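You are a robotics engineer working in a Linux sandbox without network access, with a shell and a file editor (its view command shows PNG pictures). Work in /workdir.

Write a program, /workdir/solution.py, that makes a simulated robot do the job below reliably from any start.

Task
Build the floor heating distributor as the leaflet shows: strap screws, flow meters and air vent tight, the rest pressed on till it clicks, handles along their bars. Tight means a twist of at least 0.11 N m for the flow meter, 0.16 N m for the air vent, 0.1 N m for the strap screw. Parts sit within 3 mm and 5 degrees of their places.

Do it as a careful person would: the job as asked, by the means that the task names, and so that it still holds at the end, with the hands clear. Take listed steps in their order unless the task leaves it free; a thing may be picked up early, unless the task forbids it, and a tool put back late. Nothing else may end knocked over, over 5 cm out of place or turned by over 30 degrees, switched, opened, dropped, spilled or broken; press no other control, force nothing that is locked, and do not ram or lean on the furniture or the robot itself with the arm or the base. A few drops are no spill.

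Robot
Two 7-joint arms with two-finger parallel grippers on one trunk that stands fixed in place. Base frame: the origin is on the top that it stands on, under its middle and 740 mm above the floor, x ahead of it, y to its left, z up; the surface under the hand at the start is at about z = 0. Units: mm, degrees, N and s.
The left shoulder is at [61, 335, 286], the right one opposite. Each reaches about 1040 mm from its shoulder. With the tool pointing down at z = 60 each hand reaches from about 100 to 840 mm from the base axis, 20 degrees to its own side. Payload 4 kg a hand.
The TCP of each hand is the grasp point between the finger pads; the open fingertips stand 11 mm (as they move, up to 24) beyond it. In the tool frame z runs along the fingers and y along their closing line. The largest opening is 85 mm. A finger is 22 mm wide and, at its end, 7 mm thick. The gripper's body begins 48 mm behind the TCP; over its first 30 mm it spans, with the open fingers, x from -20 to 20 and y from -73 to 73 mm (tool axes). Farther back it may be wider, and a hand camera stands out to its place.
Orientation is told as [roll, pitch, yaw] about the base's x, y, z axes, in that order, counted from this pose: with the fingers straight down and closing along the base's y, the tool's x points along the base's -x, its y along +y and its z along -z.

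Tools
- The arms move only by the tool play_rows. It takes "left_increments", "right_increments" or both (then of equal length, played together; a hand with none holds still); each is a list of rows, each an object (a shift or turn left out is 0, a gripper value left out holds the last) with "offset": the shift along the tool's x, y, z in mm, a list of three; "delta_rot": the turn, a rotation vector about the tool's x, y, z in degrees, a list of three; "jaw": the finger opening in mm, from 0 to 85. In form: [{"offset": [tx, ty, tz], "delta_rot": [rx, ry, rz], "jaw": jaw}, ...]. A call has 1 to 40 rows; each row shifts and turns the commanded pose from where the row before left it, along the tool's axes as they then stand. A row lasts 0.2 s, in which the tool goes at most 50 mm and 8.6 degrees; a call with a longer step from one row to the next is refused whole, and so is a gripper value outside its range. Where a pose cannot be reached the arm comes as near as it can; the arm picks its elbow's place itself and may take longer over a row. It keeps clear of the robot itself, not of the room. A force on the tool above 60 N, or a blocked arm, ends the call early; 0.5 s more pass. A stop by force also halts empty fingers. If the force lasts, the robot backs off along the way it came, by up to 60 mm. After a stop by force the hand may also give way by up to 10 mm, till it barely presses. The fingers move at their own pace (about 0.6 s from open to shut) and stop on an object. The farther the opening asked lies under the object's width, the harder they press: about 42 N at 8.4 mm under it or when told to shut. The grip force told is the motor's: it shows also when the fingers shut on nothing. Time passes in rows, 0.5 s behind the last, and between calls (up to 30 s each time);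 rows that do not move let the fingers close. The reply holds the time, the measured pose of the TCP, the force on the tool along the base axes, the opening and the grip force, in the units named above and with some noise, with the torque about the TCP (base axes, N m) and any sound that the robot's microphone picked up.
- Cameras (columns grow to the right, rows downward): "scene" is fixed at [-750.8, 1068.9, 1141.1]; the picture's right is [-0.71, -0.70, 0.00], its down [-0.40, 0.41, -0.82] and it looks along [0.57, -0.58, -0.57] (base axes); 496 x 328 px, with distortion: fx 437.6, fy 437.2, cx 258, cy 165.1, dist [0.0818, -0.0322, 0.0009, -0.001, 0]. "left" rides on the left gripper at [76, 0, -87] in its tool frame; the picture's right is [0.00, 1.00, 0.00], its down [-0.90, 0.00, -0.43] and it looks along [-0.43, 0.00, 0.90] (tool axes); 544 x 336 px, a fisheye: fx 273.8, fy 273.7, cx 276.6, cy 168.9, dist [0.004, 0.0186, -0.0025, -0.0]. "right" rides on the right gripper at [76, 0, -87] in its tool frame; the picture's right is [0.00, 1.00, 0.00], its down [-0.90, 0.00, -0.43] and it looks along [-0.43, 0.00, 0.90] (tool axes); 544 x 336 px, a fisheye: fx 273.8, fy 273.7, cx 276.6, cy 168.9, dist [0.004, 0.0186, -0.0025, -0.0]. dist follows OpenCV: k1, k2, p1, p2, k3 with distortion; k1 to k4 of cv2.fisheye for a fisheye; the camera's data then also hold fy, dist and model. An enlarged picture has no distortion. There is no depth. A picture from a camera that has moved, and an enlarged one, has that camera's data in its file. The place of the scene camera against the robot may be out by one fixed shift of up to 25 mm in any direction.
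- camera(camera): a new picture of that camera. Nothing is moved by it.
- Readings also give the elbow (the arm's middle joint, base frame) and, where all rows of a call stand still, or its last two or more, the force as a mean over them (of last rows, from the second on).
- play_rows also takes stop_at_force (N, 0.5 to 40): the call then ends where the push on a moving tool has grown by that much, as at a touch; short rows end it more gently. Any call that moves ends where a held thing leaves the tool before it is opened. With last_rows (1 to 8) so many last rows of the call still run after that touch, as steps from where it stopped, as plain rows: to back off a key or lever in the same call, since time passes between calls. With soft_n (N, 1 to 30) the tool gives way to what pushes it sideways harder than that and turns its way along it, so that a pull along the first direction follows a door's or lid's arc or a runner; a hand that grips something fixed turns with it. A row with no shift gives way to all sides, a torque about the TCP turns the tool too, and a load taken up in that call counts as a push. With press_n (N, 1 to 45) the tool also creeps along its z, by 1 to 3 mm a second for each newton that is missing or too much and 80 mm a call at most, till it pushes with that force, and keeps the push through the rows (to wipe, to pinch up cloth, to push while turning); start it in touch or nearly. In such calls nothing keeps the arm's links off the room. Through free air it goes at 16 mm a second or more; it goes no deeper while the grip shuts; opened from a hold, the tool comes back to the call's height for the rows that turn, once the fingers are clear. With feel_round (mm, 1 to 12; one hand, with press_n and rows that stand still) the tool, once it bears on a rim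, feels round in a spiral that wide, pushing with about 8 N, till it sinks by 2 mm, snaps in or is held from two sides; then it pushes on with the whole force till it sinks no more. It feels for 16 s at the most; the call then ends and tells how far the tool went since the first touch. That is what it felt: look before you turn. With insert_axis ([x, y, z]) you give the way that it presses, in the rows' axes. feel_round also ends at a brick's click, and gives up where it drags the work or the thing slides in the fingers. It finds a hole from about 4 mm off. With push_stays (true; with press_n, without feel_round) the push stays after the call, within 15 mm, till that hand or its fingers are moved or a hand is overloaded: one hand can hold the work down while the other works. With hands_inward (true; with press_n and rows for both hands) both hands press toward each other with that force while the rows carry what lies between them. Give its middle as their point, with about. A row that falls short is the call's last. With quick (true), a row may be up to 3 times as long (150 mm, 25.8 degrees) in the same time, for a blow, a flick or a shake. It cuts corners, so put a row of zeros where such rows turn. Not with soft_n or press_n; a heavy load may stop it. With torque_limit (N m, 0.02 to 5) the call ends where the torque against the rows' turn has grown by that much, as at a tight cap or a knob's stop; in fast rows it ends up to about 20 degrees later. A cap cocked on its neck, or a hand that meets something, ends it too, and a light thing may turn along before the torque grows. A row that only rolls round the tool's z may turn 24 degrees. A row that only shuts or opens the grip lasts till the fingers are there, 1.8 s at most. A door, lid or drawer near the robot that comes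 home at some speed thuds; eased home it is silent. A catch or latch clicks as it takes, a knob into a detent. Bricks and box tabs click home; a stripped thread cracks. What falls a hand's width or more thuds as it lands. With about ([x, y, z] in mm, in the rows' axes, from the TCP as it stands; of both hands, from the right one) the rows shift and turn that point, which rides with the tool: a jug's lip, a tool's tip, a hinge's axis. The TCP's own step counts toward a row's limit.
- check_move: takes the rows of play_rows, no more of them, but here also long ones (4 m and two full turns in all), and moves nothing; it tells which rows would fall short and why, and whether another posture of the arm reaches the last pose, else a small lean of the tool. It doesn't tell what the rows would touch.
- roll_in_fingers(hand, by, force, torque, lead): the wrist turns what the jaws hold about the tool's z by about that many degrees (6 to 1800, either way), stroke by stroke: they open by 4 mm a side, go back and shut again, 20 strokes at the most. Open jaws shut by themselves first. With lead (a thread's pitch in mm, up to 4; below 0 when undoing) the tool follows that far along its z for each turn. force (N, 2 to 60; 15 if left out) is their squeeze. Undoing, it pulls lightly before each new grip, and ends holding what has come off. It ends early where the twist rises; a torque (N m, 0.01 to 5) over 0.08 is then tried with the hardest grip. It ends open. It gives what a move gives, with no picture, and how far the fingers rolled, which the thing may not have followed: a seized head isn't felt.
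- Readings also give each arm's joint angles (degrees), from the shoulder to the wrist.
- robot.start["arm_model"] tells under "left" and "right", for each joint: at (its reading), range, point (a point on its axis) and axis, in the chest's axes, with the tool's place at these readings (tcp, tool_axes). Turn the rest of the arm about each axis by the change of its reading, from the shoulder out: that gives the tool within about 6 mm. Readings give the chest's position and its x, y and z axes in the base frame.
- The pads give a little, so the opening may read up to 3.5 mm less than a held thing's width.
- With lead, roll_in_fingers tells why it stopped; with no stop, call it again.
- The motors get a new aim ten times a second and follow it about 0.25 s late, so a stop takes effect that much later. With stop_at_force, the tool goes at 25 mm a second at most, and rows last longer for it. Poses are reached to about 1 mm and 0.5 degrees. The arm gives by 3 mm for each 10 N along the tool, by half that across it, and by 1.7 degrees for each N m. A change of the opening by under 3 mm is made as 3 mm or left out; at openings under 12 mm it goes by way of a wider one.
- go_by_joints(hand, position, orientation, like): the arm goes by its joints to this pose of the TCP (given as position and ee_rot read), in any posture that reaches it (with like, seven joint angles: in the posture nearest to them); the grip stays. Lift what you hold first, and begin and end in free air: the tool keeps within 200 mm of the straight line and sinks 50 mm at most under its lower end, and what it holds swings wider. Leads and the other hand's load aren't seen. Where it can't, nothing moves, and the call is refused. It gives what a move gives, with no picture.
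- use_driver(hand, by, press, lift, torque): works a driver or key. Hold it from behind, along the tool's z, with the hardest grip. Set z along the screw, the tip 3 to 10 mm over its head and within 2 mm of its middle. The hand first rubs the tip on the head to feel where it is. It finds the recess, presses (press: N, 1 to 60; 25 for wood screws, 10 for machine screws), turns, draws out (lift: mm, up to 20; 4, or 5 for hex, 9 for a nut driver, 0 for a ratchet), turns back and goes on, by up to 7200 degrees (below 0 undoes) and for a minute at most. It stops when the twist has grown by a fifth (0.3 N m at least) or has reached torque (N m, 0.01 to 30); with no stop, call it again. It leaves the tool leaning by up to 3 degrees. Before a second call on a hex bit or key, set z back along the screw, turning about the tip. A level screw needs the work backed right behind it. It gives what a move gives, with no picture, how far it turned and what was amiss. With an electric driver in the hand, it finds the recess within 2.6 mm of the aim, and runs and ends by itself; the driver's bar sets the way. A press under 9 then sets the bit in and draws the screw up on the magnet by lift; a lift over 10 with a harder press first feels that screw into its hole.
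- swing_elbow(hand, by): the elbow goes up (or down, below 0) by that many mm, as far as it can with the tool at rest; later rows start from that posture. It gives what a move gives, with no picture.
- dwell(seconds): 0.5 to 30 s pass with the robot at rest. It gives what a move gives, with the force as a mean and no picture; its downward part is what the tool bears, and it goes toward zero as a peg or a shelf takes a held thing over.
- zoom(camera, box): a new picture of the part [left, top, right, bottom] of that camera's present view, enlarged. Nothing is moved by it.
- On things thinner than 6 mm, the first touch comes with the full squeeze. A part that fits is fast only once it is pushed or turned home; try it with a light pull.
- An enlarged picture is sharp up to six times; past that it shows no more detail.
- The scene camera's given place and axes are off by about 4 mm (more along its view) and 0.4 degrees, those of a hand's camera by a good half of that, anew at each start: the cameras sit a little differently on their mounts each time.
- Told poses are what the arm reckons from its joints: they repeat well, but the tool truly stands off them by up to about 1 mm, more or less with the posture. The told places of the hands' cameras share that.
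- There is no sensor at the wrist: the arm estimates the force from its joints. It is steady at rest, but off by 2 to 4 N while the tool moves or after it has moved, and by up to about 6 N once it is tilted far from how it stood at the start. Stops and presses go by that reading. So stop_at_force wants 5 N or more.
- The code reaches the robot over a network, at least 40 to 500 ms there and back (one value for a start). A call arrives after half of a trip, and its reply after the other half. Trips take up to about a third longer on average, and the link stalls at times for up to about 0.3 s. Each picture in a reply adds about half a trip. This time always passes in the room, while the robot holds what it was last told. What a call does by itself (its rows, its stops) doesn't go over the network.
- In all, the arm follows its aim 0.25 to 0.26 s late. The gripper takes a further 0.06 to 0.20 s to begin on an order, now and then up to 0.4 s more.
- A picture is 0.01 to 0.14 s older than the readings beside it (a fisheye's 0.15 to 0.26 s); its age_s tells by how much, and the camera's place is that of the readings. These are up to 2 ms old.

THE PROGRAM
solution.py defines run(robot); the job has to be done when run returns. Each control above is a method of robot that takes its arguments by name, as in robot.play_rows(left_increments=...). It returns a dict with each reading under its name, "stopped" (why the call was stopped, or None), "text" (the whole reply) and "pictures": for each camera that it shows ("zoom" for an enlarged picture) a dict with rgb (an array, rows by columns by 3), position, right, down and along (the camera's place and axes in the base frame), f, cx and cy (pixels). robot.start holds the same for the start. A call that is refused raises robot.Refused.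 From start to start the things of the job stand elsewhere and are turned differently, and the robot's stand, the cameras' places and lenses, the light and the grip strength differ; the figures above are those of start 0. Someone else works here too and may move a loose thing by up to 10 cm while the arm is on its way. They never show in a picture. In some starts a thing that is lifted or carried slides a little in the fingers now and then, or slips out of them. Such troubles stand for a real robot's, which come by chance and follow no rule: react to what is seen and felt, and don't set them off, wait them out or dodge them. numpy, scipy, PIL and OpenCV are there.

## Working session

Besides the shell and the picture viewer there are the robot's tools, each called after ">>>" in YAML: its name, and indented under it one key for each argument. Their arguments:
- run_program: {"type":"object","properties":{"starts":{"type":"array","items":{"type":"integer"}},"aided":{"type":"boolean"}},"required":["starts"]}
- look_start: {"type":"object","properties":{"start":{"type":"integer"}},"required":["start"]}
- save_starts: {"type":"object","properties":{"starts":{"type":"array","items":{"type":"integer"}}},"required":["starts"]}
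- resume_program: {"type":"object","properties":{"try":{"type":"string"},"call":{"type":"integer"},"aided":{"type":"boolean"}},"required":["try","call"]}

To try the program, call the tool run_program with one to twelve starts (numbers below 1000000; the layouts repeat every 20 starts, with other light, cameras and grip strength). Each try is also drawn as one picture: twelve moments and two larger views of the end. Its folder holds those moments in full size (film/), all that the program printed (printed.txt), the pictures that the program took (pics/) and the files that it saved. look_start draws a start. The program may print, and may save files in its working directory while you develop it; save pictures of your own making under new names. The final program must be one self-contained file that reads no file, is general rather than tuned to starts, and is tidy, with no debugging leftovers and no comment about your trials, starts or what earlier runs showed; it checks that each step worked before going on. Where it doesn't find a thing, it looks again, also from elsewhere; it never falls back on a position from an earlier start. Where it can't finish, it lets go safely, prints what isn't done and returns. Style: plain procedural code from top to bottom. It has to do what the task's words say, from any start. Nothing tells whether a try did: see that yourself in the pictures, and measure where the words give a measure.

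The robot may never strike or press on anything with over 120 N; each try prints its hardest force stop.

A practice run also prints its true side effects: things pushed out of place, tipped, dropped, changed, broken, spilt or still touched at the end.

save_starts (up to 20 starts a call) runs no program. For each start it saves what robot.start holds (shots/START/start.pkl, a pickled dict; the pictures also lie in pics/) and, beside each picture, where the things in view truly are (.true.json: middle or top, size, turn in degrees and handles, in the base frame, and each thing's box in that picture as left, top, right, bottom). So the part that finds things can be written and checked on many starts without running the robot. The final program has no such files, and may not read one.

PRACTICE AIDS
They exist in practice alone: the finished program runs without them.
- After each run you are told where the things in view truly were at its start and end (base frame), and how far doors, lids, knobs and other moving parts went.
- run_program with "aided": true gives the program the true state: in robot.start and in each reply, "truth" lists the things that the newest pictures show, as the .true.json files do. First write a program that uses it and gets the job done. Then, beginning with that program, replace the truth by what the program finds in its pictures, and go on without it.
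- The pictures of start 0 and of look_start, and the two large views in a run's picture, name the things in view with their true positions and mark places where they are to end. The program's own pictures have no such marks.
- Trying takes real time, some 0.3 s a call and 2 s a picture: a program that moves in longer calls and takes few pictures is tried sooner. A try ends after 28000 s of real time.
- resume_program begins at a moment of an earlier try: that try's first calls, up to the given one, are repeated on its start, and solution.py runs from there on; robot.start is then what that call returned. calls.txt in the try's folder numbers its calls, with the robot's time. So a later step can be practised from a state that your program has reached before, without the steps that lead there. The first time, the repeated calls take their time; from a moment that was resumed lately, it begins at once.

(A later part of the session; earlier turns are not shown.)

```bash
cd /workdir && cat src/c_arm.py src/d_move.py src/e1_look.py
```

```text
# ---------------------------------------------------------------- the arms' kinematics

def arm_pose(hand, joints):
    """The tool's pose at these joint angles, and each joint's point and axis."""
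    model = STATE['model'][hand]
    pose, points, axes = shift(*STATE['chest']), [], []
    for point, axis, angle in zip(model['point'], model['axis'], np.radians(joints - model['at'])):
        points.append(pose[:3, :3] @ point + pose[:3, 3])
        axes.append(pose[:3, :3] @ axis)
        step = np.eye(4)
        step[:3, :3] = cv2.Rodrigues(axis * angle)[0]
        step[:3, 3] = point - step[:3, :3] @ point
        pose = pose @ step
    return pose @ model['tool'], np.array(points), np.array(axes)


def follow(hand, joints, goal, steps=3, weights=np.ones(7)):
    """The joint angles that reach the goal with the least change, or None."""
    for _ in range(steps):
        pose, points, axes = arm_pose(hand, joints)
        error = np.r_[(goal[:3, 3] - pose[:3, 3]) / 300, cv2.Rodrigues(goal[:3, :3] @ pose[:3, :3].T)[0].ravel()]
        if np.linalg.norm(error) < 0.002:
            return joints
        jacobian = np.r_[np.cross(axes, pose[:3, 3] - points).T / 300, axes.T] * weights
        change = weights * (jacobian.T @ np.linalg.solve(jacobian @ jacobian.T + 1e-3 * np.eye(6), error))
        joints = joints + np.degrees(change) * min(1, 0.6 / np.abs(change).max())
    return joints if np.linalg.norm(error) < 0.02 else None


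def joint_room(hand, joints):
    """Degrees left to the nearest joint limit; the elbow needs least."""
    low, high = STATE['model'][hand]['range'].T
    return (np.minimum(joints - low, high - joints) * [1, 1, 1, 3, 1.5, 1.5, 0.7]).min()


def wrist_reach(hand, tool):
    """The way from the shoulder to the wrist."""
    return apply(tool, [0, 0, -WRIST]) - STATE['chest'] - STATE['model'][hand]['point'][1]


def postures(hand, goal):
    """Elbow-up postures that reach the goal clear of the joint limits, the plainest first."""
    reach = wrist_reach(hand, goal)
    span = np.linalg.norm(reach)
    if not 255 < span < 722:
        return
    elbow = 180 - np.degrees(np.arccos((UPPER_ARM ** 2 + FOREARM ** 2 - span ** 2) / (2 * UPPER_ARM * FOREARM)))
    lean = angle_between(reach, Z) - np.degrees(np.arcsin(FOREARM * np.sin(np.radians(elbow)) / span))
    for swivel, (roll, bend) in itertools.product((0, 35, -35), ((0, 50), (0, -50), (90, 50), (-90, 50))):
        joints = np.array([-SIDE[hand] * heading(reach), lean, swivel, elbow, roll, bend, 0.0])
        pose, _, axes = arm_pose(hand, joints)
        joints[6] = rotvec(goal @ inverse(pose)) @ axes[6]
        joints = follow(hand, joints, goal, 25, np.array([1, 1, 0, 1, 1, 1, 1.0]))
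        if joints is not None:
            joints = wrap(joints)
            if joint_room(hand, joints) > 10 and abs(joints[4]) < 125 and abs(joints[1]) < 95:
                yield joints


def between(start, goal, step=40.0, turn_step=8.0):
    """Poses along the straight way from one pose to another."""
    tip = np.cross(start[:3, 2], goal[:3, 2])
    tip = unit(tip) * angle_between(start[:3, 2], goal[:3, 2])
    spin = rotvec(inverse(turn(tip, 1) @ start) @ goal)[2]
    way = goal[:3, 3] - start[:3, 3]
    count = int(max(np.linalg.norm(way) / step, np.hypot(np.linalg.norm(tip), spin) / turn_step)) + 1
    poses = []
    for share in np.arange(1, count + 1) / count:
        poses.append(turn(tip, share) @ start @ turn(Z, spin * share))
        poses[-1][:3, 3] = start[:3, 3] + way * share
    return poses


def rehearse(hand, joints, poses, room=6):
    """The joint angles along these poses, or None where a joint would come near its limit."""
    least, track = min(room, joint_room(hand, joints) - 1), []
    for pose in poses:
        joints = follow(hand, joints, pose, 6)
        if joints is None or joint_room(hand, joints) < least:
            return None
        track.append(joints)
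    return track


# ---------------------------------------------------------------- what stands in the way

MAP_CORNER, MAP_SIZE = np.array([-450, -1050]), np.array([1500, 2100])
ROBOT_FEET = [lathe([(0, 51), (55, 51)], 'black', 16), box((-170, 77), (-29, 29), (85, 103), 'black')] + [
    lathe([(0, 50), (340, 50)], 'white', 12, shift(60, y)) for y in (-330, 330)]
ROBOT_POST = piece([(x, y, z) for x, z in ((30, 0), (30, 110), (-300, 900), (-450, 0)) for y in (-26, 26)], 'black')


def height_map(things):
    """The height of the highest thing over each square millimetre of the table."""
    heights = np.zeros(MAP_SIZE, np.float32)
    for shape, pose in [(ROBOT_FEET + [ROBOT_POST], np.eye(4))] + [(SHAPES[t['kind']], t['pose']) for t in things]:
        for p in shape:
            corners, planes = apply(pose, p['corners']), p['planes'] @ inverse(pose)
            cells = np.clip((corners[:, :2] - MAP_CORNER).round().astype(np.int32), 0, MAP_SIZE - 1)
            low, high = cells.min(0), cells.max(0) + 1
            inside = cv2.fillConvexPoly(np.zeros(high - low, np.uint8), cv2.convexHull((cells - low)[:, ::-1].copy()), 1)
            x, y = np.ogrid[low[0]:high[0], low[1]:high[1]]
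            top = np.full(inside.shape, corners[:, 2].max())
            for a, b, c, d in planes[planes[:, 2] > 0.3]:
                top = np.minimum(top, -(a * (x + MAP_CORNER[0]) + b * (y + MAP_CORNER[1]) + d) / c)
            heights[x, y] = np.maximum(heights[x, y], top * inside)
    return heights


def widened(heights, margin):
    """The map with everything grown sideways by a margin."""
    return cv2.dilate(heights, np.ones((2 * margin + 1,) * 2, np.uint8))


def airspace():
    """The map that a travelling hand has to stay above."""
    return np.maximum(widened(height_map(standing()), 14) + 14, 42)


def gap(heights, points):
    """How far the lowest of the points is above the map."""
    cells = np.clip((points[:, :2] - MAP_CORNER).round().astype(int), 0, MAP_SIZE - 1)
    return (points[:, 2] - heights[cells[:, 0], cells[:, 1]]).min()


def standing(but=None):
    """All known things that are in no hand."""
    return [t for t in STATE['things'] if t is not but and not any(t is held for held in STATE['held'].values())]


def load_skin(hand):
    """Points on a gripper and on what it holds, in the tool's frame; what is held anyhow may hang lower."""
    held, points = STATE['held'][hand], gripper_skin(round(opening_of(hand)))
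    if held is None:
        return points
    load = apply(held['grasp'], SKINS[held['kind']])
    return np.r_[points, load, load[::3] + [0, 0, 25 * held['rough']]]


def skeleton(hand, joints):
    """Balls (x, y, z, radius) that fill an arm: ten in the upper arm, ten in the forearm, the rest in the hand."""
    pose, points, _ = arm_pose(hand, joints)
    hand_balls = np.r_[np.linspace([0, 0, -280, 50], [0, 0, -100, 50], 6),
                       [[0, 40, -65, 40], [0, -40, -65, 40], [0, 35, -10, 35], [0, -35, -10, 35], [65, 0, -125, 50]]]
    held = STATE['held'][hand]
    if held and LENGTHS[held['kind']] > 100:
        hand_balls = np.r_[hand_balls, [[*p, 15] for p in apply(held['grasp'], SKINS[held['kind']][::25])]]
    links = np.r_[np.linspace(points[1], points[3], 10), np.linspace(points[3], points[5], 10)]
    return np.r_[np.c_[links, np.full(20, 55.0)], np.c_[apply(pose, hand_balls[:, :3]), hand_balls[:, 3]]]


def ball_gap(a, b):
    return (np.linalg.norm(a[:, None, :3] - b[:, :3], axis=2) - a[:, None, 3] - b[:, 3]).min()


def arms_clear(hand, joints, other_balls, room=25):
    """Whether a hand is clear of its own upper arm, and the whole arm of the other one."""
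    balls = skeleton(hand, joints)
    return ball_gap(balls[22:], balls[:8]) > room - 20 and ball_gap(balls, other_balls) > room


def free_posture(hand, joints, heights, points, room=25):
    """Whether the hand is above the map and the arms are clear."""
    return (gap(heights, apply(arm_pose(hand, joints)[0], points)) > 0
            and arms_clear(hand, joints, skeleton(OTHER[hand], joints_of(OTHER[hand])), room))


# ---------------------------------------------------------------- moving the arms

def call(control, **arguments):
    """Uses one of the robot's controls and keeps its readings."""
    try:
        reply = getattr(STATE['robot'], control)(**arguments)
    except STATE['robot'].Refused as refusal:
        raise Trouble(f'{control} was refused: {refusal}') from None
    STATE['reading'] = {**STATE['reading'], **reply}
    STATE['snaps'] += any('heard' in line and ('snap' in line or 'click' in line) for line in reply['text'].splitlines())
    log_call(control, arguments, reply)  #dev
    return reply


def tool_of(hand):
    pose = shift(*STATE['reading'][hand + '_position'])
    pose[:3, :3] = Rotation.from_euler('xyz', STATE['reading'][hand + '_ee_rot'], degrees=True).as_matrix()
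    return pose @ DOWN


def joints_of(hand):
    return np.array(STATE['reading'][hand + '_joint angles'], float)


def opening_of(hand):
    return float(np.clip(STATE['reading'][hand + '_grip_width'], 0, 85))


def miss(a, b):
    """How far apart two poses are, in mm or degrees, whichever is more."""
    return max(np.linalg.norm(a[:3, 3] - b[:3, 3]), np.linalg.norm(rotvec(inverse(a) @ b)))


def play(hand, poses, jaw=None, **options):
    """Runs rows through these poses; the reply is that of the last call."""
    for first in range(0, len(poses), 40):
        rows = []
        for pose in poses[first:first + 40]:
            step = inverse(STATE['aim'][hand]) @ pose
            rows.append({'offset': step[:3, 3].tolist(), 'delta_rot': rotvec(step).tolist()})
            rows[-1].update({} if jaw is None else {'jaw': float(np.clip(jaw, 0, 85))})
            STATE['aim'][hand] = pose
        reply = call('play_rows', **{hand + '_increments': rows}, **options)
        if reply['stopped']:
            STATE['aim'][hand] = tool_of(hand)
            break
    return reply


def rest(hand, rows=2, **options):
    return play(hand, [STATE['aim'][hand]] * rows, **options)


def set_jaws(hand, opening):
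    """Opens or shuts the fingers; returns the opening that they reach."""
    play(hand, [STATE['aim'][hand]], opening)
    return opening_of(hand)


def mind_stop(hand, reply):
    """Raises a trouble if a call was stopped, unless only because an empty hand came off something."""
    if reply['stopped'] and (STATE['held'][hand] or 'left the tool' not in reply['stopped']):
        raise Trouble(f'the {hand} hand was {reply["stopped"]}')


def move(hand, goal, step=40.0, jaw=None, within=3.0):
    """Goes straight to a pose in free air, and corrects what the tool misses it by."""
    for attempt in range(5):
        mind_stop(hand, play(hand, between(STATE['aim'][hand], goal, step) + [goal], jaw))
        if miss(tool_of(hand), goal) < (within if attempt < 2 else 3):
            return
        STATE['aim'][hand] = tool_of(hand)
    log('short', hand, (tool_of(hand) - goal)[:3, 3].round(1), miss(tool_of(hand), goal), joints_of(hand), STATE['reading'][hand + '_ft_force'])  #dev
    raise Trouble(f'the {hand} hand fell short')


def shifted(hand, joints, by):
    """The posture with the tool shifted so, or None."""
    pose = arm_pose(hand, joints)[0]
    track = rehearse(hand, joints, between(pose, shift(*by) @ pose))
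    return track and track[-1]


def route(hand, last, heights, detours, room):
    """Postures, a short swing apart, by which the arm can get to the last one clear of everything; or None."""
    first, points = joints_of(hand), load_skin(hand)
    stops = [shifted(hand, end, by) for end in (first, last) for by in detours] + [next(postures(hand, HUB[hand]))]
    stops = np.array([first, last] + [q for q in stops if q is not None and free_posture(hand, q, heights, points, room)])
    costs = np.abs(stops[:, None] - stops).max(2) + 25

    @functools.cache
    def free(a, b):
        track = np.linspace(stops[a], stops[b], int((costs[a, b] - 25) / 3) + 2)[1:]
        return all(free_posture(hand, joints, heights, points, room) for joints in track)

    while (before := dijkstra(costs, indices=0, return_predecessors=True)[1])[1] >= 0:
        way = [1]
        while way[0]:
            way.insert(0, before[way[0]])
        blocked = next((leg for leg in zip(way, way[1:]) if not free(*leg)), None)
        if blocked is None:
            return [joints for a, b in zip(way, way[1:])
                    for joints in np.linspace(stops[a], stops[b], int((costs[a, b] - 25) / 65) + 2)[1:]]
        costs[blocked] = np.inf
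    return None


def travel(hand, goal, posture=None):
    """Takes the tool to a pose in free air, round all that stands in the way; plans anew where the arm strays."""
    heights = airspace()
    ends = list(itertools.islice(postures(hand, goal), 3)) if posture is None else [posture]
    for _ in range(4):
        back_out(hand, heights)
        way = next(filter(None, (route(hand, last, heights, *latitude) for latitude in LATITUDES for last in ends)), None)
        if way and all(swing(hand, arm_pose(hand, joints)[0], joints) for joints in way[:-1]):
            swing(hand, goal, way[-1])
            if miss(tool_of(hand), goal) > 3:
                move(hand, goal)
            return
        if not way:
            break
    raise Trouble(f'the {hand} hand has no free way')


def swing(hand, goal, joints, splits=2):
    """One leg of a journey, made in halves if the arm refuses it; returns whether it ends in the planned posture."""
    yaw = heading(-goal[:3, 0])
    leaning = turn(Z, -yaw) @ goal @ DOWN
    orientation = [heading([leaning[1, 1], -leaning[1, 2]]), heading([leaning[0, 0], -leaning[2, 0]]), yaw]
    try:
        reply = call('go_by_joints', hand=hand, position=goal[:3, 3].tolist(), orientation=orientation,
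                     like=joints.tolist())
    except Trouble:
        log('REFUSED', hand, splits, joints_of(hand).round(), joints.round(), quiet=True)  #dev
        if splits:
            halfway = (joints_of(hand) + joints) / 2
            swing(hand, arm_pose(hand, halfway)[0], halfway, splits - 1)
            return swing(hand, goal, joints, splits - 1)
        move(hand, goal)
    else:
        STATE['aim'][hand] = tool_of(hand) if reply['stopped'] else goal
        mind_stop(hand, reply)
    log('STRAY', (joints_of(hand) - joints).round(), joints.round(), quiet=True) if np.abs(joints_of(hand) - joints).max() > 15 else 0  #dev
    return np.abs(joints_of(hand) - joints).max() < 15


def way_out(heights, tool, points, spare=0):
    """From a low pose to one above the map: straight up, and then aside if something tall stands close by."""
    def headroom(over, aside):
        return max(20, 6 - gap(over, apply(aside @ tool, points))) + spare

    rise = headroom(heights, np.eye(4))
    if rise < 150 + spare:
        return [tool, shift(z=rise) @ tool]
    asides = [shift(*reach * turn(Z, yaw)[:2, 0]) for reach in (25, 45) for yaw in range(0, 360, 30)]
    aside = min(asides, key=lambda a: headroom(heights, a) + np.linalg.norm(a[:2, 3]) / 2)
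    rise = max(headroom(heights, aside), headroom(heights * (heights < 110), np.eye(4)))
    return [tool, shift(z=rise) @ tool, shift(z=rise) @ aside @ tool]


def back_out(hand, heights):
    """Takes the tool clear of the map, or of the low things on it where it is close beside a column."""
    if gap(heights, apply(tool_of(hand), load_skin(hand))) < 4:
        ways = [way_out(over, STATE['aim'][hand], load_skin(hand)) for over in (heights, heights * (heights < 160))]
        for pose in ways[int(miss(*ways[0][:2]) > 300)][1:]:
            move(hand, pose)


# How widely a route is sought: the shifts from its two ends that it may go by, and the room between the arms.
DETOURS = list(itertools.product((-110, 0, 110), (-110, 0, 110), (25, 130)))
LATITUDES = [([(0, 0, 70), (0, 0, 180)], 25), (DETOURS, 25), (DETOURS, 0)]
HUB = {hand: shift(360, SIDE[hand] * 330, 360) @ turn(Z, 180) @ DOWN for hand in HANDS}
PARKED = {hand: shift(290, SIDE[hand] * 580, 330) @ turn(Z, 180 + SIDE[hand] * 47) @ DOWN for hand in HANDS}


@functools.cache
def parked_balls(hand):
    return skeleton(hand, next(postures(hand, PARKED[hand])))


def park(hand):
    if miss(tool_of(hand), PARKED[hand]) > 10:
        travel(hand, PARKED[hand])


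def wake(robot):
    """Reads the start, and brings both hands up and apart."""
    start = robot.start
    STATE.update(robot=robot, reading=start, chest=np.array(start['chest position']), model={}, aim={}, snaps=0,
                 held=dict.fromkeys(HANDS), mount={hand: np.eye(4) for hand in HANDS},
                 gains={hand: colour_gains(start['pictures'][hand]['rgb']) for hand in HANDS},
                 things=[{'kind': 'unseen', 'pose': np.eye(4)}], lost=[], misses=[], troubles=0)
    log('gains', *[STATE['gains'][hand].round(2) for hand in HANDS])  #dev
    for hand in HANDS:
        model = {name: np.array(value, float) for name, value in start['arm_model'][hand].items()}
        model.update(axis=unit(model['axis']), tool=frame(model['tcp'], *model['tool_axes'][:0:-1]))
        STATE['model'][hand], STATE['aim'][hand] = model, tool_of(hand)
    for hand in sorted(HANDS, key=lambda h: -SIDE[h] * tool_of(h)[1, 3]):
        x, y, z = tool_of(hand)[:3, 3]
        move(hand, shift(380 - x, SIDE[hand] * max(0, 250 - SIDE[hand] * y), max(0, 330 - z)) @ tool_of(hand), jaw=85)
    for hand in HANDS:
        park(hand)
        parked_balls(hand)


# ---------------------------------------------------------------- taking pictures

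FISHEYE_F, FISHEYE_CENTRE, FISHEYE_SIZE = 273.8, np.array([276.6, 168.9]), np.array([544, 336])
TURNS = np.array([0, 45, -45, 90, -90, 135, -135])


def snap(hand, point, size):
    """An enlarged picture about that many mm wide round a point, with a mask of what the robot leaves free."""
    x, y, z = apply(inverse(tool_of(hand) @ CAMERA), point)
    centre = FISHEYE_CENTRE + FISHEYE_F * np.arctan2(np.hypot(x, y), z) * unit(np.array([x, y]))
    half = min(FISHEYE_F * np.arctan(size / 2 / np.linalg.norm([x, y, z])), 160)
    centre = np.clip(centre, half, FISHEYE_SIZE - half)
    picture = call('zoom', camera=hand, box=np.r_[centre - half, centre + half].tolist())['pictures']['zoom']
    told = frame(picture['position'], picture['along'], picture['down'])
    view = {'hand': hand, 'told': told, 'pose': told @ STATE['mount'][hand], 'f': picture['f'],
            'centre': np.array([picture['cx'], picture['cy']]),
            'rgb': np.uint8(np.minimum(np.asarray(picture['rgb']) * STATE['gains'][hand] + 0.5, 255))}
    view['free'] = free_mask(view)
    view['grippers'] = [(round(opening_of(each)), tool_of(each)) for each in HANDS]
    view['openings'] = [opening_of(each) for each in HANDS]; view['truth'] = STATE['reading'].get('truth')  #dev
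    return view


def between_fingers(view):
    """The view for a thing that is held: the grippers and what stands about hide only what is behind them."""
    screens = [([{**p, 'planes': p['planes'] - [0, 0, 0, 0.8]} for p in finger_shape(opening) + PALM[:3]], tool)
               for opening, tool in view['grippers']]
    return {**view, 'free': np.pad(np.ones(np.subtract(view['free'].shape, 8), np.uint8), 4),
            'screens': screens + behind(view, standing())['screens']}


def free_mask(view):
    """1 where neither the arms nor the grippers hide the scene."""
    mask = np.zeros(view['rgb'].shape[:2], np.uint8)
    to_camera = inverse(view['pose'])
    for hand in HANDS:
        tool = tool_of(hand)
        pieces = [apply(tool, p['corners']) for p in finger_shape(round(opening_of(hand))) + PALM]
        balls = skeleton(hand, joints_of(hand))[:20]
        pieces += [ball[:3] + ball[3] * unit(np.array(list(itertools.product((-1, 0, 1), repeat=3)))) for ball in balls]
        for corners in pieces + [p['corners'] for p in ROBOT_FEET]:
            if apply(to_camera, corners)[:, 2].min() > 5:
                cv2.fillConvexPoly(mask, cv2.convexHull(project(view, corners).round().astype(np.int32)), 1)
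    mask[[0, -1]] = mask[:, [0, -1]] = 1
    return 1 - cv2.dilate(mask, np.ones((7, 7), np.uint8))


def sight_lines(hand, joints, targets):
    """The share of the targets that this arm's camera sees past the arms, the leaflet and what is fitted."""
    eye = (arm_pose(hand, joints)[0] @ CAMERA)[:3, 3]
    columns = [np.linspace([60, y, 0, 50], [60, y, 290, 50], 7) for y in (-330, 330)]
    balls = np.concatenate([skeleton(hand, joints)[:20], skeleton(OTHER[hand], joints_of(OTHER[hand]))] + columns)
    rays = targets - eye
    share = np.clip((balls[:, :3] - eye) @ rays.T / (rays ** 2).sum(1), 0, 1)
    seen = (np.linalg.norm(eye + share[..., None] * rays - balls[:, None, :3], axis=2) > balls[:, 3:]).all(0)
    for thing in STATE['things']:
        if thing.get('seat') or thing['kind'] == 'leaflet':
            local = inverse(thing['pose'])
            seen &= ~hidden(SHAPES[thing['kind']], apply(local, targets), apply(local, eye))
    return seen.mean()


def things_of(*kinds):
    return [thing for thing in STATE['things'] if thing['kind'] in kinds]


def viewpoint(point, distance, yaw, tilt):
    """The tool's pose that has the point in the picture above the fingers, seen from a tilt off the vertical."""
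    sight = shift(*point) @ turn(Z, yaw) @ turn(Y, tilt) @ turn(Z, -90) @ turn(X, 180) @ shift(z=-distance)
    return sight @ inverse(CAMERA @ turn(X, 10))


def look_at(hand, point, size, distance=500, tilts=(0, 20, -20), turns=TURNS):
    """Goes to where the camera best sees the ground round a point, and takes a picture."""
    heights, points = airspace() + 2, load_skin(hand)
    targets = point + size * np.array([(x * k, y * k, 0) for k in (0.38, 0.1) for x in (-1, 0, 1) for y in (-1, 0, 1)])
    outward, choices = heading(point - [60, SIDE[hand] * 330, 0]), []
    for tilt, aside in itertools.product(tilts, turns):
        goal = viewpoint(point, distance, outward + aside, tilt)
        joints = next((q for q in itertools.islice(postures(hand, goal), 2)
                       if free_posture(hand, q, heights, points)), None)
        if joints is not None:
            choices.append((sight_lines(hand, joints, targets) - 0.002 * len(choices), goal, joints))
            if choices[-1][0] > 0.95:
                break
    for _, goal, joints in sorted(choices, key=lambda choice: -choice[0])[:3]:
        try:
            travel(hand, goal, joints)
        except Trouble:
            continue
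        rest(hand, 1)
        return snap(hand, point, size)
    return None
```

```bash
cd /workdir && cat src/e2_find.py src/f_survey.py
```

```text
# ---------------------------------------------------------------- finding things in pictures

COLOURS = ('red', 'brass', 'blue', 'steel', 'white', 'black', 'dull', 'ground', 'plate', 'wood', 'straight', 'slanted')


def above(values, level, width):
    return np.clip(0.5 + (values - level) / width, 0, 1)


def wood_colour(planes, free):
    """The colour of the table's wood all over a picture, carried across whatever else is in it."""
    small, free = planes[::8, ::8], free[::8, ::8] > 0
    warm = free & (np.abs(small[..., 1:] - [0.17, 0.29]) < [0.14, 0.11]).all(2)
    overall = np.median(small[warm], axis=0) if warm.sum() > 300 else [np.median(small[..., 0]), 0.19, 0.29]
    wood = overall = np.float32(overall) + np.zeros_like(small)
    for _ in range(3):
        weight = (free * np.exp(-(((small - wood) / np.float32([0.6, 0.05, 0.06])) ** 2).sum(2)))[..., None]
        wood = cv2.GaussianBlur(weight * small + 0.02 * overall, (0, 0), 6)
        wood /= cv2.GaussianBlur(weight + 0.02, (0, 0), 6)[..., None]
    return cv2.resize(wood, planes.shape[1::-1])


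def colour_maps(view):
    """At half size, from 0 to 255: how well each pixel agrees with each colour, and how edges run on the table."""
    if 'maps' not in view:
        planes = colour_planes(view['rgb'])
        light, reddish, yellowish = cv2.split(planes - wood_colour(planes, view['free']))
        red, brass = above(reddish, 0.22, 0.15), above(yellowish, 0.13, 0.12)
        blue = above(-yellowish, 0.35, 0.1) * above(-reddish, 0.12, 0.08)
        pale = above(-reddish, 0.06, 0.06) * above(-yellowish, 0.08, 0.08) * (1 - blue)
        ground = 1 - np.maximum.reduce([red, brass, blue, pale])
        gx, gy = gradients(view)
        edges = ((gx - 1j * gy) ** 2).sum(2) / ((gx * gx + gy * gy).sum(2) + 0.025 ** 2)
        edges *= np.exp(2j * np.radians(heading(view['pose'][:3, 0])))
        maps = [red, brass, blue, pale, pale * above(light, 0, 0.4), pale * above(-light, 0.1, 0.4),
                pale * above(-light, -0.12, 0.25), ground, ground * above(-yellowish, 0.09, 0.08),
                ground * above(yellowish, -0.09, 0.08), 0.5 + edges.real / 2, 0.5 + edges.imag / 2]
        view['maps'] = np.dstack([cv2.pyrDown(np.uint8(255 * image)) for image in maps])
    return view['maps']


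def colour_weights(shape, which, seen):
    """For an image of piece numbers: how much each pixel counts toward each colour; small patches count more."""
    colours = np.array([p['colour'] for p in shape] + ['any'])[which]
    masks = {colour: (colours == colour) & seen for colour in set(colours[seen]) - {'any'}}
    total = sum(np.sqrt(mask.sum()) for mask in masks.values())
    weights = {colour: 0.7 * mask / np.sqrt(mask.sum()) / total for colour, mask in masks.items()}
    rim = (cv2.dilate(np.uint8(which >= 0), np.ones((5, 5), np.uint8)) > 0) & (which < 0) & seen
    return {COLOURS.index(colour): w for colour, w in {**weights, 'ground': 0.3 * rim / max(rim.sum(), 1)}.items()}


def colour_score(view, kind, pose):
    """How well a picture's colours agree with a thing at this pose, and the share of it that is in view."""
    pixels = project(view, apply(pose, corners_of(SHAPES[kind])))
    pitch = max(np.sqrt(cv2.contourArea(cv2.convexHull(np.float32(pixels))) / 350), 1)
    grid = np.dstack(np.meshgrid(*[np.arange(low - 3 * pitch, high + 3 * pitch, pitch)
                                   for low, high in zip(pixels.min(0), pixels.max(0))]))
    camera = inverse(pose) @ view['pose']
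    rays = np.c_[(grid.reshape(-1, 2) - view['centre']) / view['f'], np.ones(grid.size // 2)] @ camera[:3, :3].T
    depth, which = cast(SHAPES[kind], camera[:3, 3], rays)
    points = apply(pose, camera[:3, 3] + rays * np.where(which < 0, depth.min(initial=999), depth)[:, None])
    which, seen = which.reshape(grid.shape[:2]), in_sight(view, points).reshape(grid.shape[:2])
    values = sample(colour_maps(view), grid / 2) / 255
    score = sum((weight * values[..., colour]).sum() for colour, weight in colour_weights(SHAPES[kind], which, seen).items())
    return score, (seen & (which >= 0)).sum() / max((which >= 0).sum(), 1)


@functools.cache
def pattern(kind, number, cell):
    """A resting thing seen from above: its level, and its pixels' weights for the colours and the edge directions."""
    shape, pose = SHAPES[kind], rested(kind, RESTS[kind][number][0])
    half = int(np.linalg.norm(apply(pose, corners_of(shape))[:, :2], axis=1).max() / cell) + 4
    grid = cell * np.dstack(np.meshgrid(*[np.arange(-half, half + 1.0)] * 2)).reshape(-1, 2)
    starts = apply(inverse(pose), np.c_[grid, np.full(len(grid), 300)])
    depth, which = cast(shape, starts, np.tile(-pose[2, :3], (len(grid), 1)))
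    weights = colour_weights(shape, which.reshape(2 * half + 1, -1), np.ones((2 * half + 1,) * 2, bool))
    points, way = outline(shape, apply(inverse(pose), [0, 0, 3000]), cell / 2)
    points, way = apply(pose, points), way @ pose[:3, :3].T
    edges = np.zeros((2 * half + 1,) * 2, complex)
    np.add.at(edges, tuple((points[:, 1::-1] / cell + half).round().astype(int).T),
              -(way[:, 0] + 1j * way[:, 1]) ** 2 / len(points))
    return np.median(300 - depth[which >= 0]), weights, edges


def mosaic(views, level, cell):
    """The views' maps laid side by side on a level (rows along y), and the place of the first cell."""
    spans = [on_plane(view, [[0, 0], [543, 0], [0, 543], [543, 543]], level)[:, :2] for view in views]
    spans = [np.clip([span.min(0), span.max(0)], [-130, -850], [800, 850]) // cell for span in spans]
    first, last = np.min(spans, axis=(0, 1)), np.max(spans, axis=(0, 1))
    total = np.full((*np.int32(last - first)[::-1] + 1, len(COLOURS)), 1e-9, np.float32)
    total[..., :-2], total[..., -2:], weights = 1e-9 * 100, 1e-9 * 128, total[..., :1].copy()
    for view, (low, high) in zip(views, spans):
        x, y = np.meshgrid(*[cell * np.arange(a, b + 1) for a, b in zip(low, high)])
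        pixels = np.float32(project(view, np.dstack([x, y, np.full(x.shape, level)])))
        weight = cv2.remap(view['free'], pixels, None, cv2.INTER_NEAREST) * np.exp(-((pixels - 272) ** 2).sum(2) / 1e4)
        blur = int(np.linalg.norm(pixels[0, 0] - pixels[0, min(1, len(x[0]) - 1)]) / 2 + 0.5) | 1
        window = tuple(slice(int(a), int(b) + 1) for a, b in zip(low - first, high - first))[::-1]
        total[window] += weight[..., None] * cv2.remap(cv2.blur(colour_maps(view), (min(blur, 9),) * 2), pixels / 2, None, 1)
        weights[window] += weight[..., None]
    total /= 255 * weights
    total[..., -2:] = 2 * total[..., -2:] - 1
    return total, first * cell


def on_table(spot, margin=0):
    """Whether a spot is on the top round the plate."""
    return all((np.abs(spot[:2] - apply(plate['pose'], [0, 0, 0])[:2]) < np.array([392, 604]) - margin).all()
               for plate in things_of('plate'))


def ground_at(points):
    """The level of the table, the plate or a cradle's base under each point."""
    levels = np.zeros(len(points))
    for thing in things_of('plate', 'cradle'):
        corner = SHAPES[thing['kind']][0]['corners'].max(0)
        levels[(np.abs(apply(inverse(thing['pose']), points)[:, :2]) < corner[:2] - 1.5).all(1)] = corner[2]
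    return levels


def rough_matches(views, kinds, rests):
    """Places and turns on the table at which the kinds' patterns match the views."""
    cell = float(np.interp(min(LENGTHS[kind] for kind in kinds), [20, 60, 200], [1.5, 2.5, 4]).round(1))
    cases = [(kind, number) for kind in kinds for number in range(len(RESTS[kind][:rests]))]
    matches = []
    for level in {round(pattern(*case, cell)[0] / 16) * 16 for case in cases}:
        maps, corner = mosaic(views, level, cell)
        size = [cv2.getOptimalDFTSize(n + int(max(LENGTHS[kind] for kind in kinds) / cell) + 12) for n in maps.shape[:2]]
        spectrum = functools.cache(lambda colour: scipy.fft.rfft2(maps[..., colour], size))
        for kind, number in cases:
            height, weights, edges = pattern(kind, number, cell)
            if round(height / 16) * 16 != level:
                continue
            turned, period = RESTS[kind][number]
            share = 0.75 if kind == 'block' else 0.3
            best, best_yaw = np.zeros((2, *maps.shape[:2]), np.float32)
            for yaw in np.arange(0, max(period, 1), np.clip(400 * cell / LENGTHS[kind], 5, 20)):
                spin = cv2.getRotationMatrix2D((len(edges) // 2,) * 2, 180 - yaw, 1)
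                spun = 1.6 * share * edges * np.exp(2j * np.radians(yaw))
                kernels = {**{colour: (1 - share) * w for colour, w in weights.items()}, -2: spun.real, -1: spun.imag}
                kernels = {colour: cv2.warpAffine(np.float32(k), spin, k.shape) for colour, k in kernels.items()}
                score = scipy.fft.irfft2(sum(spectrum(c) * scipy.fft.rfft2(k, size) for c, k in kernels.items()), size)
                score = score[len(edges) // 2:, len(edges) // 2:][:len(best), :best.shape[1]]
                best_yaw[score > best] = yaw
                best = np.maximum(best, score)
            peaks = np.argwhere((best == cv2.dilate(best, np.ones((7, 7), np.uint8))) & (best > 0.45))
            peaks = [(peak, corner + cell * peak[::-1]) for peak in sorted(peaks, key=lambda p: -best[tuple(p)])[:300]]
            matches += [{'kind': kind, 'rest': number, 'score': best[tuple(peak)],
                         'pose': rested(kind, turn(Z, best_yaw[tuple(peak)]) @ turned, *spot, *ground_at([[*spot, 0]]))}
                        for peak, spot in peaks if on_table(spot)][:12]
    return sorted(matches, key=lambda match: -match['score'])


def footprint(thing):
    return cv2.convexHull(np.float32(apply(thing['pose'], corners_of(SHAPES[thing['kind']]))[:, :2]))


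def clash(a, b):
    """Whether two things would take up much the same place."""
    if np.linalg.norm(middle_of(a) - middle_of(b)) > (LENGTHS[a['kind']] + LENGTHS[b['kind']]) / 2:
        return False
    prints = footprint(a), footprint(b)
    return cv2.intersectConvexConvex(*prints)[0] > 0.45 * min(map(cv2.contourArea, prints))


def best_views(views, thing, count):
    """The views that show most of a thing, nearest to their middle."""
    corners = apply(thing['pose'], corners_of(SHAPES[thing['kind']]))
    merits = [(sample(view['free'], project(view, corners)) > 0).mean()
              - np.linalg.norm(project(view, middle_of(thing)) - 272) / 1500 for view in views]
    return [views[k] for k in np.argsort(merits)[::-1][:count] if merits[k] > max(merits) - 0.3]


def likeness(views, kind, pose, edges):
    """From 0 to 1: how surely the views show this thing at this pose, given the score of its edges."""
    colours, shares = np.transpose([colour_score(view, kind, pose) for view in views])
    return edges ** 0.35 * (colours @ shares) / (shares.sum() + 1e-9) * min(1, shares.max() + 0.3)


def settled(part):
    """The nearest pose in which a part rests on the ground, with one end on the plate if it reaches over that."""
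    kind, middle = part['kind'], middle_of(part)
    turned = shift(*-part['pose'][:3, 3]) @ part['pose']
    turned = tipped(turned[:3, :3] @ resting_up(kind, turned[2, :3]), Z) @ turned
    points = apply(turned, SKINS[kind] - MIDDLES[kind])
    across = np.r_[np.linalg.svd(points[:, :2], full_matrices=False)[2][1], 0]
    ground = ground_at(points + middle)
    heights = {lean: (ground - apply(turn(across, lean), points)[:, 2]).max() for lean in np.arange(-10, 10.1, 0.5)}
    lean = min(heights, key=lambda lean: heights[lean] + 0.02 * abs(lean)) if np.ptp(ground) else 0
    return shift(*middle[:2], heights[lean]) @ turn(across, lean) @ turned @ shift(*-MIDDLES[kind])


def lying(views, kind, pose):
    """The best fit near a pose: flat on the ground, unless it is high above that or a propped pose fits much better."""
    shape = SHAPES[kind]
    low = settled({'kind': kind, 'pose': pose})
    if apply(pose - low, MIDDLES[kind])[2] > 30:
        guesses = [pose @ shift(x, y) for x in (0, 6, -6) for y in (0, 7, -7, 14, -14)]
        return max((fit(views, shape, guess, range(6), (6, 4, 2.5, 1.5, 1)) for guess in guesses),
                   key=lambda fitted: likeness(views, kind, *fitted))
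    flat = fit(views, shape, low, (0, 1, 5), (5, 3, 2, 1))
    propped = max((fit(views, shape, guess, range(6), (6, 4, 2.5, 1.5, 1)) for guess in (pose, flat[0])),
                  key=lambda fitted: fitted[1])
    ends = MIDDLES[kind] + np.ptp(corners_of(shape), axis=0) / 2 * np.r_[np.eye(3), -np.eye(3)]
    differs = np.abs(apply(propped[0] - flat[0], ends)[:, 2]).max() > (2.5 if LENGTHS[kind] > 100 else 4.5)
    sunk = apply(propped[0], corners_of(shape))[:, 2].min() < -2.5 - LENGTHS[kind] / 40 * (LENGTHS[kind] > 100)
    log('  flat %.2f propped %.2f' % (flat[1], propped[1]), (apply(propped[0] - flat[0], MIDDLES[kind])).round(1), round(angle_between(propped[0][2, :3], flat[0][2, :3]), 1))  #dev
    return propped if differs and not sunk and propped[1] > flat[1] + 0.08 else flat


def refined(match, views):
    """A rough match fitted to the edges in the views that show it best."""
    kind, big = match['kind'], LENGTHS[match['kind']] > 100
    views = best_views(views, match, 4 if 'bar' in kind else 2)
    pose, edges = fit(views[:2], SHAPES[kind], match['pose'], range(6) if 'bar' in kind else (0, 1, 5),
                      (8, 5, 3, 1.5) if big else (4, 2.5, 1.5), count=300 if big else 150)
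    if big and kind in COUNTS and edges > 0.3:
        pose, edges = lying(views[:2], kind, pose)
    return {'kind': kind, 'pose': pose, 'score': likeness(views, kind, pose, edges) * 0.93 ** bool(match['rest'])}


def without(view, things):
    """The view with these things masked out, but for the plate's flat and what is of wood."""
    free = view['free'].copy()
    for thing in things:
        for p in SHAPES[thing['kind']]:
            corners = apply(thing['pose'], p['corners'])
            if p['colour'] not in ('plate', 'wood') and apply(inverse(view['pose']), corners)[:, 2].min() > 5:
                hull = cv2.convexHull(project(view, corners).round().astype(np.int32))
                cv2.fillConvexPoly(free, hull, 0)
                cv2.polylines(free, [hull], True, 0, 12 if thing['kind'] == 'leaflet' else 3)
    colour_maps(view)
    return {**view, 'free': free}


def behind(view, things):
    """The view for fitting a thing that these others may hide in part."""
    spans = [project(view, apply(thing['pose'], corners_of(SHAPES[thing['kind']]))) for thing in things]
    return {**view, 'screens': [(SHAPES[thing['kind']], thing['pose']) for thing, span in zip(things, spans)
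                                if span.min(0).max() < 544 and span.max(0).min() > 0]}


def identify(views, wanted, known=(), rests=None, least=0.45):
    """Up to the wanted number of each kind of thing that the views show besides the known ones."""
    views, found = [without(view, known) for view in views], []
    matches = rough_matches(views, list(wanted), rests)
    for _ in range(sum(wanted.values()) + 8):
        sure = [thing['kind'] for thing in found if thing['score'] > 0.68]
        first = next((m for m in matches if sure.count(m['kind']) < wanted[m['kind']]), None)
        if first is None:
            break
        rivals = [m for m in matches if m['score'] > first['score'] - 0.2 and clash(m, first)]
        tries = rivals[:4] + [{**m, 'pose': shift(*middle_of(m)) @ turn(Z, 180) @ shift(*-middle_of(m)) @ m['pose']}
                              for m in rivals[:2] if RESTS[m['kind']][m['rest']][1] == 360]
        best = max((refined(m, views) for m in tries), key=lambda thing: thing['score'])
        matches = [m for m in matches if not any(m is r for r in rivals) and not (best['score'] > 0.55 and clash(m, best))]
        found.append(best)
    kept = []
    for thing in sorted(found, key=lambda t: -t['score']):
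        if (thing['score'] > least and not any(clash(thing, other) for other in kept)
                and sum(other['kind'] == thing['kind'] for other in kept) < wanted[thing['kind']]):
            kept.append(thing)
    return kept


def calibrate(hand, views, plate):
    """Finds how a camera sits on its mount, and the plate, so that the plate's edges agree in all its views."""
    for reach in (5, 3, 2, 1.2, 0.8):
        for view in views:
            view['pose'] = view['told'] @ STATE['mount'][hand]
        found = [edge_search(view, SHAPES['plate'], plate['pose'], reach, 900) for view in views]
        slides = [twisted(plate['pose'], 0.1 * np.eye(6)[k]) for k in (0, 1, 5)]
        slopes = [10 * edge_slopes(view, f, slides + [twisted(view['pose'], -0.1 * step) for step in np.eye(6)])
                  for view, f in zip(views, found)]
        change = solve_edges(found, slopes, reach, np.r_[0.1, 0.1, 0.1, 1, 1, 1, 20, 20, 20])
        plate['pose'] = plate['pose'] @ shift(*change[:2]) @ turn(Z, change[2])
        STATE['mount'][hand] = STATE['mount'][hand] @ twisted(np.eye(4), change[3:])
    return edge_score(found)


def find_leaflet(views, plate):
    """The leaflet stands somewhere behind the plate and faces it."""
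    views = sorted(views, key=lambda view: np.linalg.norm(view['pose'][:2, 3] - apply(plate, [150, 0, 0])[:2]))[:3]
    fits = [fit(views, SHAPES['leaflet'], plate @ shift(x, y), (0, 1), (16, 8, 3), spread=(20, 10))
            for x in (175, 200, 225) for y in range(-60, 61, 12)]
    return {'kind': 'leaflet', 'pose': max(fits, key=lambda fitted: fitted[1])[0]}


def find_cradles(views, plate):
    """The bars' cradles stand off the two ends of the plate."""
    cradles = [{'kind': 'cradle', 'pose': plate @ shift(35, y)} for y in (-235, 235)]
    for cradle in cradles:
        cradle['pose'] = fit(best_views(views, cradle, 3), SHAPES['cradle'], cradle['pose'], (0, 1), (6, 3, 1.5))[0]
    return cradles


# ---------------------------------------------------------------- getting to know the table

def nearer_hand(point):
    return 'left' if point[1] > 0 else 'right'


def use(hand):
    """Gets the other arm out of the way."""
    park(OTHER[hand])
    return hand


def find_plate():
    """Looks from more and more places till the plate is seen clearly."""
    views, found = [], []
    for x, y in ((330, 110), (250, 330), (450, 330)):
        for hand in HANDS:
            views += filter(None, [look_at(use(hand), np.array([x, SIDE[hand] * y, 10]), 620)])
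        found += identify(views, {'plate': 1}, least=0.33) if views else []
        if any(plate['score'] > 0.47 for plate in found):
            break
    if not found:
        raise Trouble('no plate was found')
    plate = max(found, key=lambda thing: thing['score'])
    return {**plate, 'pose': plate['pose'] @ turn(Z, 180 * (plate['pose'][0, 0] < 0))}


def calibrate_at(hand, plate):
    """Looks at the brackets from many sides, to learn how the camera sits."""
    views = []
    for side, distance, tilt, aside in ((1, 230, 0, 0), (1, 230, 25, 80), (-1, 260, -20, 60), (0, 450, 0, 120),
                                        (1, 230, 0, 160), (0, 450, 15, -60), (-1, 260, 20, -45), (1, 230, -25, -100)):
        point = apply(plate['pose'], [0, 92 * side * SIDE[hand], 55])
        views += filter(None, [look_at(hand, point, 0.85 * distance, distance, (tilt, 0, 20, -20),
                                       aside + np.array([0, 20, -20, 40, -40]))])
    keep_views('cal_' + hand, views)  #dev
    score = calibrate(hand, views, plate)
    log('cal', hand, len(views), STATE['mount'][hand][:3, 3].round(2), rotvec(STATE['mount'][hand]).round(2), round(score, 2), plate['pose'][:3, 3].round(1))  #dev
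    if len(views) < 4 or score < 0.3:
        STATE['mount'][hand] = np.eye(4)


def tour(hand, staggered=False):
    """Close and wide views of a hand's half of the table."""
    close, wide, back = [], [], 95 * staggered
    for row, y in enumerate(np.array([95, 285, 475, 665]) - back):
        for x in (np.array([60, 250, 440, 630]) + back)[::(-1) ** row]:
            point = np.array([x, SIDE[hand] * y, 10.0])
            if on_table(point, -70) and (view := look_at(hand, point, 270, turns=TURNS + 70 * staggered)):
                close.append(view)
                if 150 < x < 540 and y < 500:
                    wide.append(snap(hand, point, 600))
    return close, wide


def survey():
    """Finds the plate, the parts, and all else that stands on the table."""
    plate = find_plate()
    STATE['things'].append(plate)
    close, wide = [], []
    for hand in HANDS[::-1]:
        calibrate_at(use(hand), plate)
        for views, more in zip((close, wide), tour(hand)):
            views += more
    keep_views('small', close); keep_views('wide', wide)  #dev
    STATE['things'] = [plate, find_leaflet(wide, plate['pose']), *find_cradles(wide, plate['pose'])]
    middling = ('flow meter', 'actuator', 'air vent', 'thermometer', 'red handle', 'blue handle', 'lock ring', 'block')
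    for views, kinds, rests, least in ((wide, ('flow bar', 'return bar', 'driver'), 3, 0.45), (close, ('strap',), 1, 0.45),
                                       (close, middling, 1, 0.42), (close, ('screw', 'cap'), 1, 0.38)):
        STATE['things'] += identify(views, {kind: COUNTS.get(kind, 1) for kind in kinds}, standing(), rests, least)
    log('survey', *[f"{t['kind']}{middle_of(t).round().astype(int).tolist()}{t.get('score', 0):.2f}".replace(' ', '') for t in STATE['things']])  #dev
    return plate


def sweeps(kind, near):
    """Sets of views in which to seek a part: first from two sides round where it was, then of the whole table."""
    if near is not None:
        hand, views = nearer_hand(near), []
        for each, aside in ((hand, 0), (hand, 100), (OTHER[hand], 0)):
            if len(views) < 2:
                turns = TURNS + aside + 70 * STATE['troubles']
                views += filter(None, [look_at(use(each), near, 260 + LENGTHS[kind], 450, turns=turns)])
        yield views
    for staggered, hand in itertools.product((True, False), HANDS if near is None or near[1] > 0 else HANDS[::-1]):
        close, wide = tour(use(hand), staggered)
        yield wide if LENGTHS[kind] > 200 else close


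def search(kind, near=None):
    """Finds one more part of a kind; a place where a close look has not borne it out counts less."""
    def merit(thing):
        return thing['score'] - 0.12 * sum(other == kind and np.linalg.norm((middle_of(thing) - place)[:2]) < 6
                                           for other, place in STATE['misses'])

    found = []
    for views in filter(None, sweeps(kind, near)):
        found += identify(views, {kind: 2}, standing(), least=0.42)
        keep_case('f', views, {'kind': kind, 'pose': shift(*(near if near is not None else Z))}) if len(views) < 3 else 0  #dev
        log('  sweep', kind, len(views), *[f"{middle_of(t).round().tolist()}{t['score']:.2f}" for t in found])  #dev
        if max(map(merit, found), default=0) > 0.48:
            break
    if not found:
        raise Trouble(f'no {kind} was found')
    STATE['things'].append(max(found, key=merit))
    log('found', kind, middle_of(STATE['things'][-1]).round(), STATE['things'][-1]['pose'][2, :3].round(1), off_truth(STATE['things'][-1]))  #dev


def forget(part):
    """Takes a part off the map, to be sought where it was last."""
    STATE['things'] = [thing for thing in STATE['things'] if thing is not part]
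    STATE['lost'].append((part['kind'], middle_of(part) * [1, 1, 0]))
    STATE['misses'].append(STATE['lost'][-1])


def other_poses(kind, pose):
    """A small part turned end for end; after a trouble, in all the ways in which it could be resting there."""
    place = shift(*apply(pose, MIDDLES[kind])) @ turn(Z, heading(pose[:3, 0 if 'handle' in kind else 2]))
    rests, step = (RESTS[kind], 30) if STATE['troubles'] else (RESTS[kind][:1], 180)
    return [settled({'kind': kind, 'pose': place @ turn(Z, yaw) @ turned @ shift(*slide * Z - MIDDLES[kind])})
            for turned, period in rests for yaw in range(0, max(period, 1), step)
            for slide in (0, 5)[:1 + (yaw == 180)] if LENGTHS[kind] < 100]


def hole_shows(views, pose):
    """Above 0 if the views show a dark hole in the foot of a cap at this pose, below if they show none there."""
    rings = np.array([[radius * turn(Z, yaw)[:3, 0] for yaw in range(0, 360, 20)] for radius in (1, 2.3, 3.3, 4.1, 5.3)])
    total = 0
    for view in views:
        facing = -unit(apply(inverse(pose), view['pose'][:3, 3]))[2]
        if facing > 0.2 and in_sight(view, apply(pose, rings[2])).all():
            light = sample(colour_planes(view['rgb']), project(view, apply(pose, rings)))[..., 0]
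            total += facing * (np.median(light[4]) - np.percentile(light[:4], 16) - 0.4)
    return total


def measure(part, views):
    """Fits a loose part to close views; says how surely the newest one that has it in sight shows it there."""
    kind, shape = part['kind'], SHAPES[part['kind']]
    keep_case('m', views, part)  #dev
    views = [behind(view, standing(but=part)) for view in views]
    best = first = fit(views, shape, part['pose'], (0, 1, 5), (5, 3, 2, 1))
    for _ in range(2):
        fits = [fit(views, shape, guess, (0, 1, 5), (5, 3, 2, 1)) for guess in other_poses(kind, best[0])]
        best = max([best] + fits, key=lambda fitted: likeness(views, kind, *fitted) + 0.04 * (fitted is first))
    pose, edges = best
    log('  SWITCH %.2f %.2f' % (likeness(views, kind, *first), likeness(views, kind, pose, edges))) if best is not first else 0  #dev
    if len(views) > 1:
        pose, edges = lying(views, kind, pose)
    if kind == 'cap':
        pose = max(pose, pose @ shift(z=15) @ turn(X, 180), key=lambda either: hole_shows(views, either))
    part['pose'] = pose
    sure = likeness([view for view in views if colour_score(view, kind, pose)[1] > 0.4][-1:] or views, kind, pose, edges)
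    log('  measure', kind, middle_of(part).round(1), round(sure, 2), round(edges, 2), off_truth(part)); draw('m_' + kind, views[-1], [part])  #dev
    return sure
```

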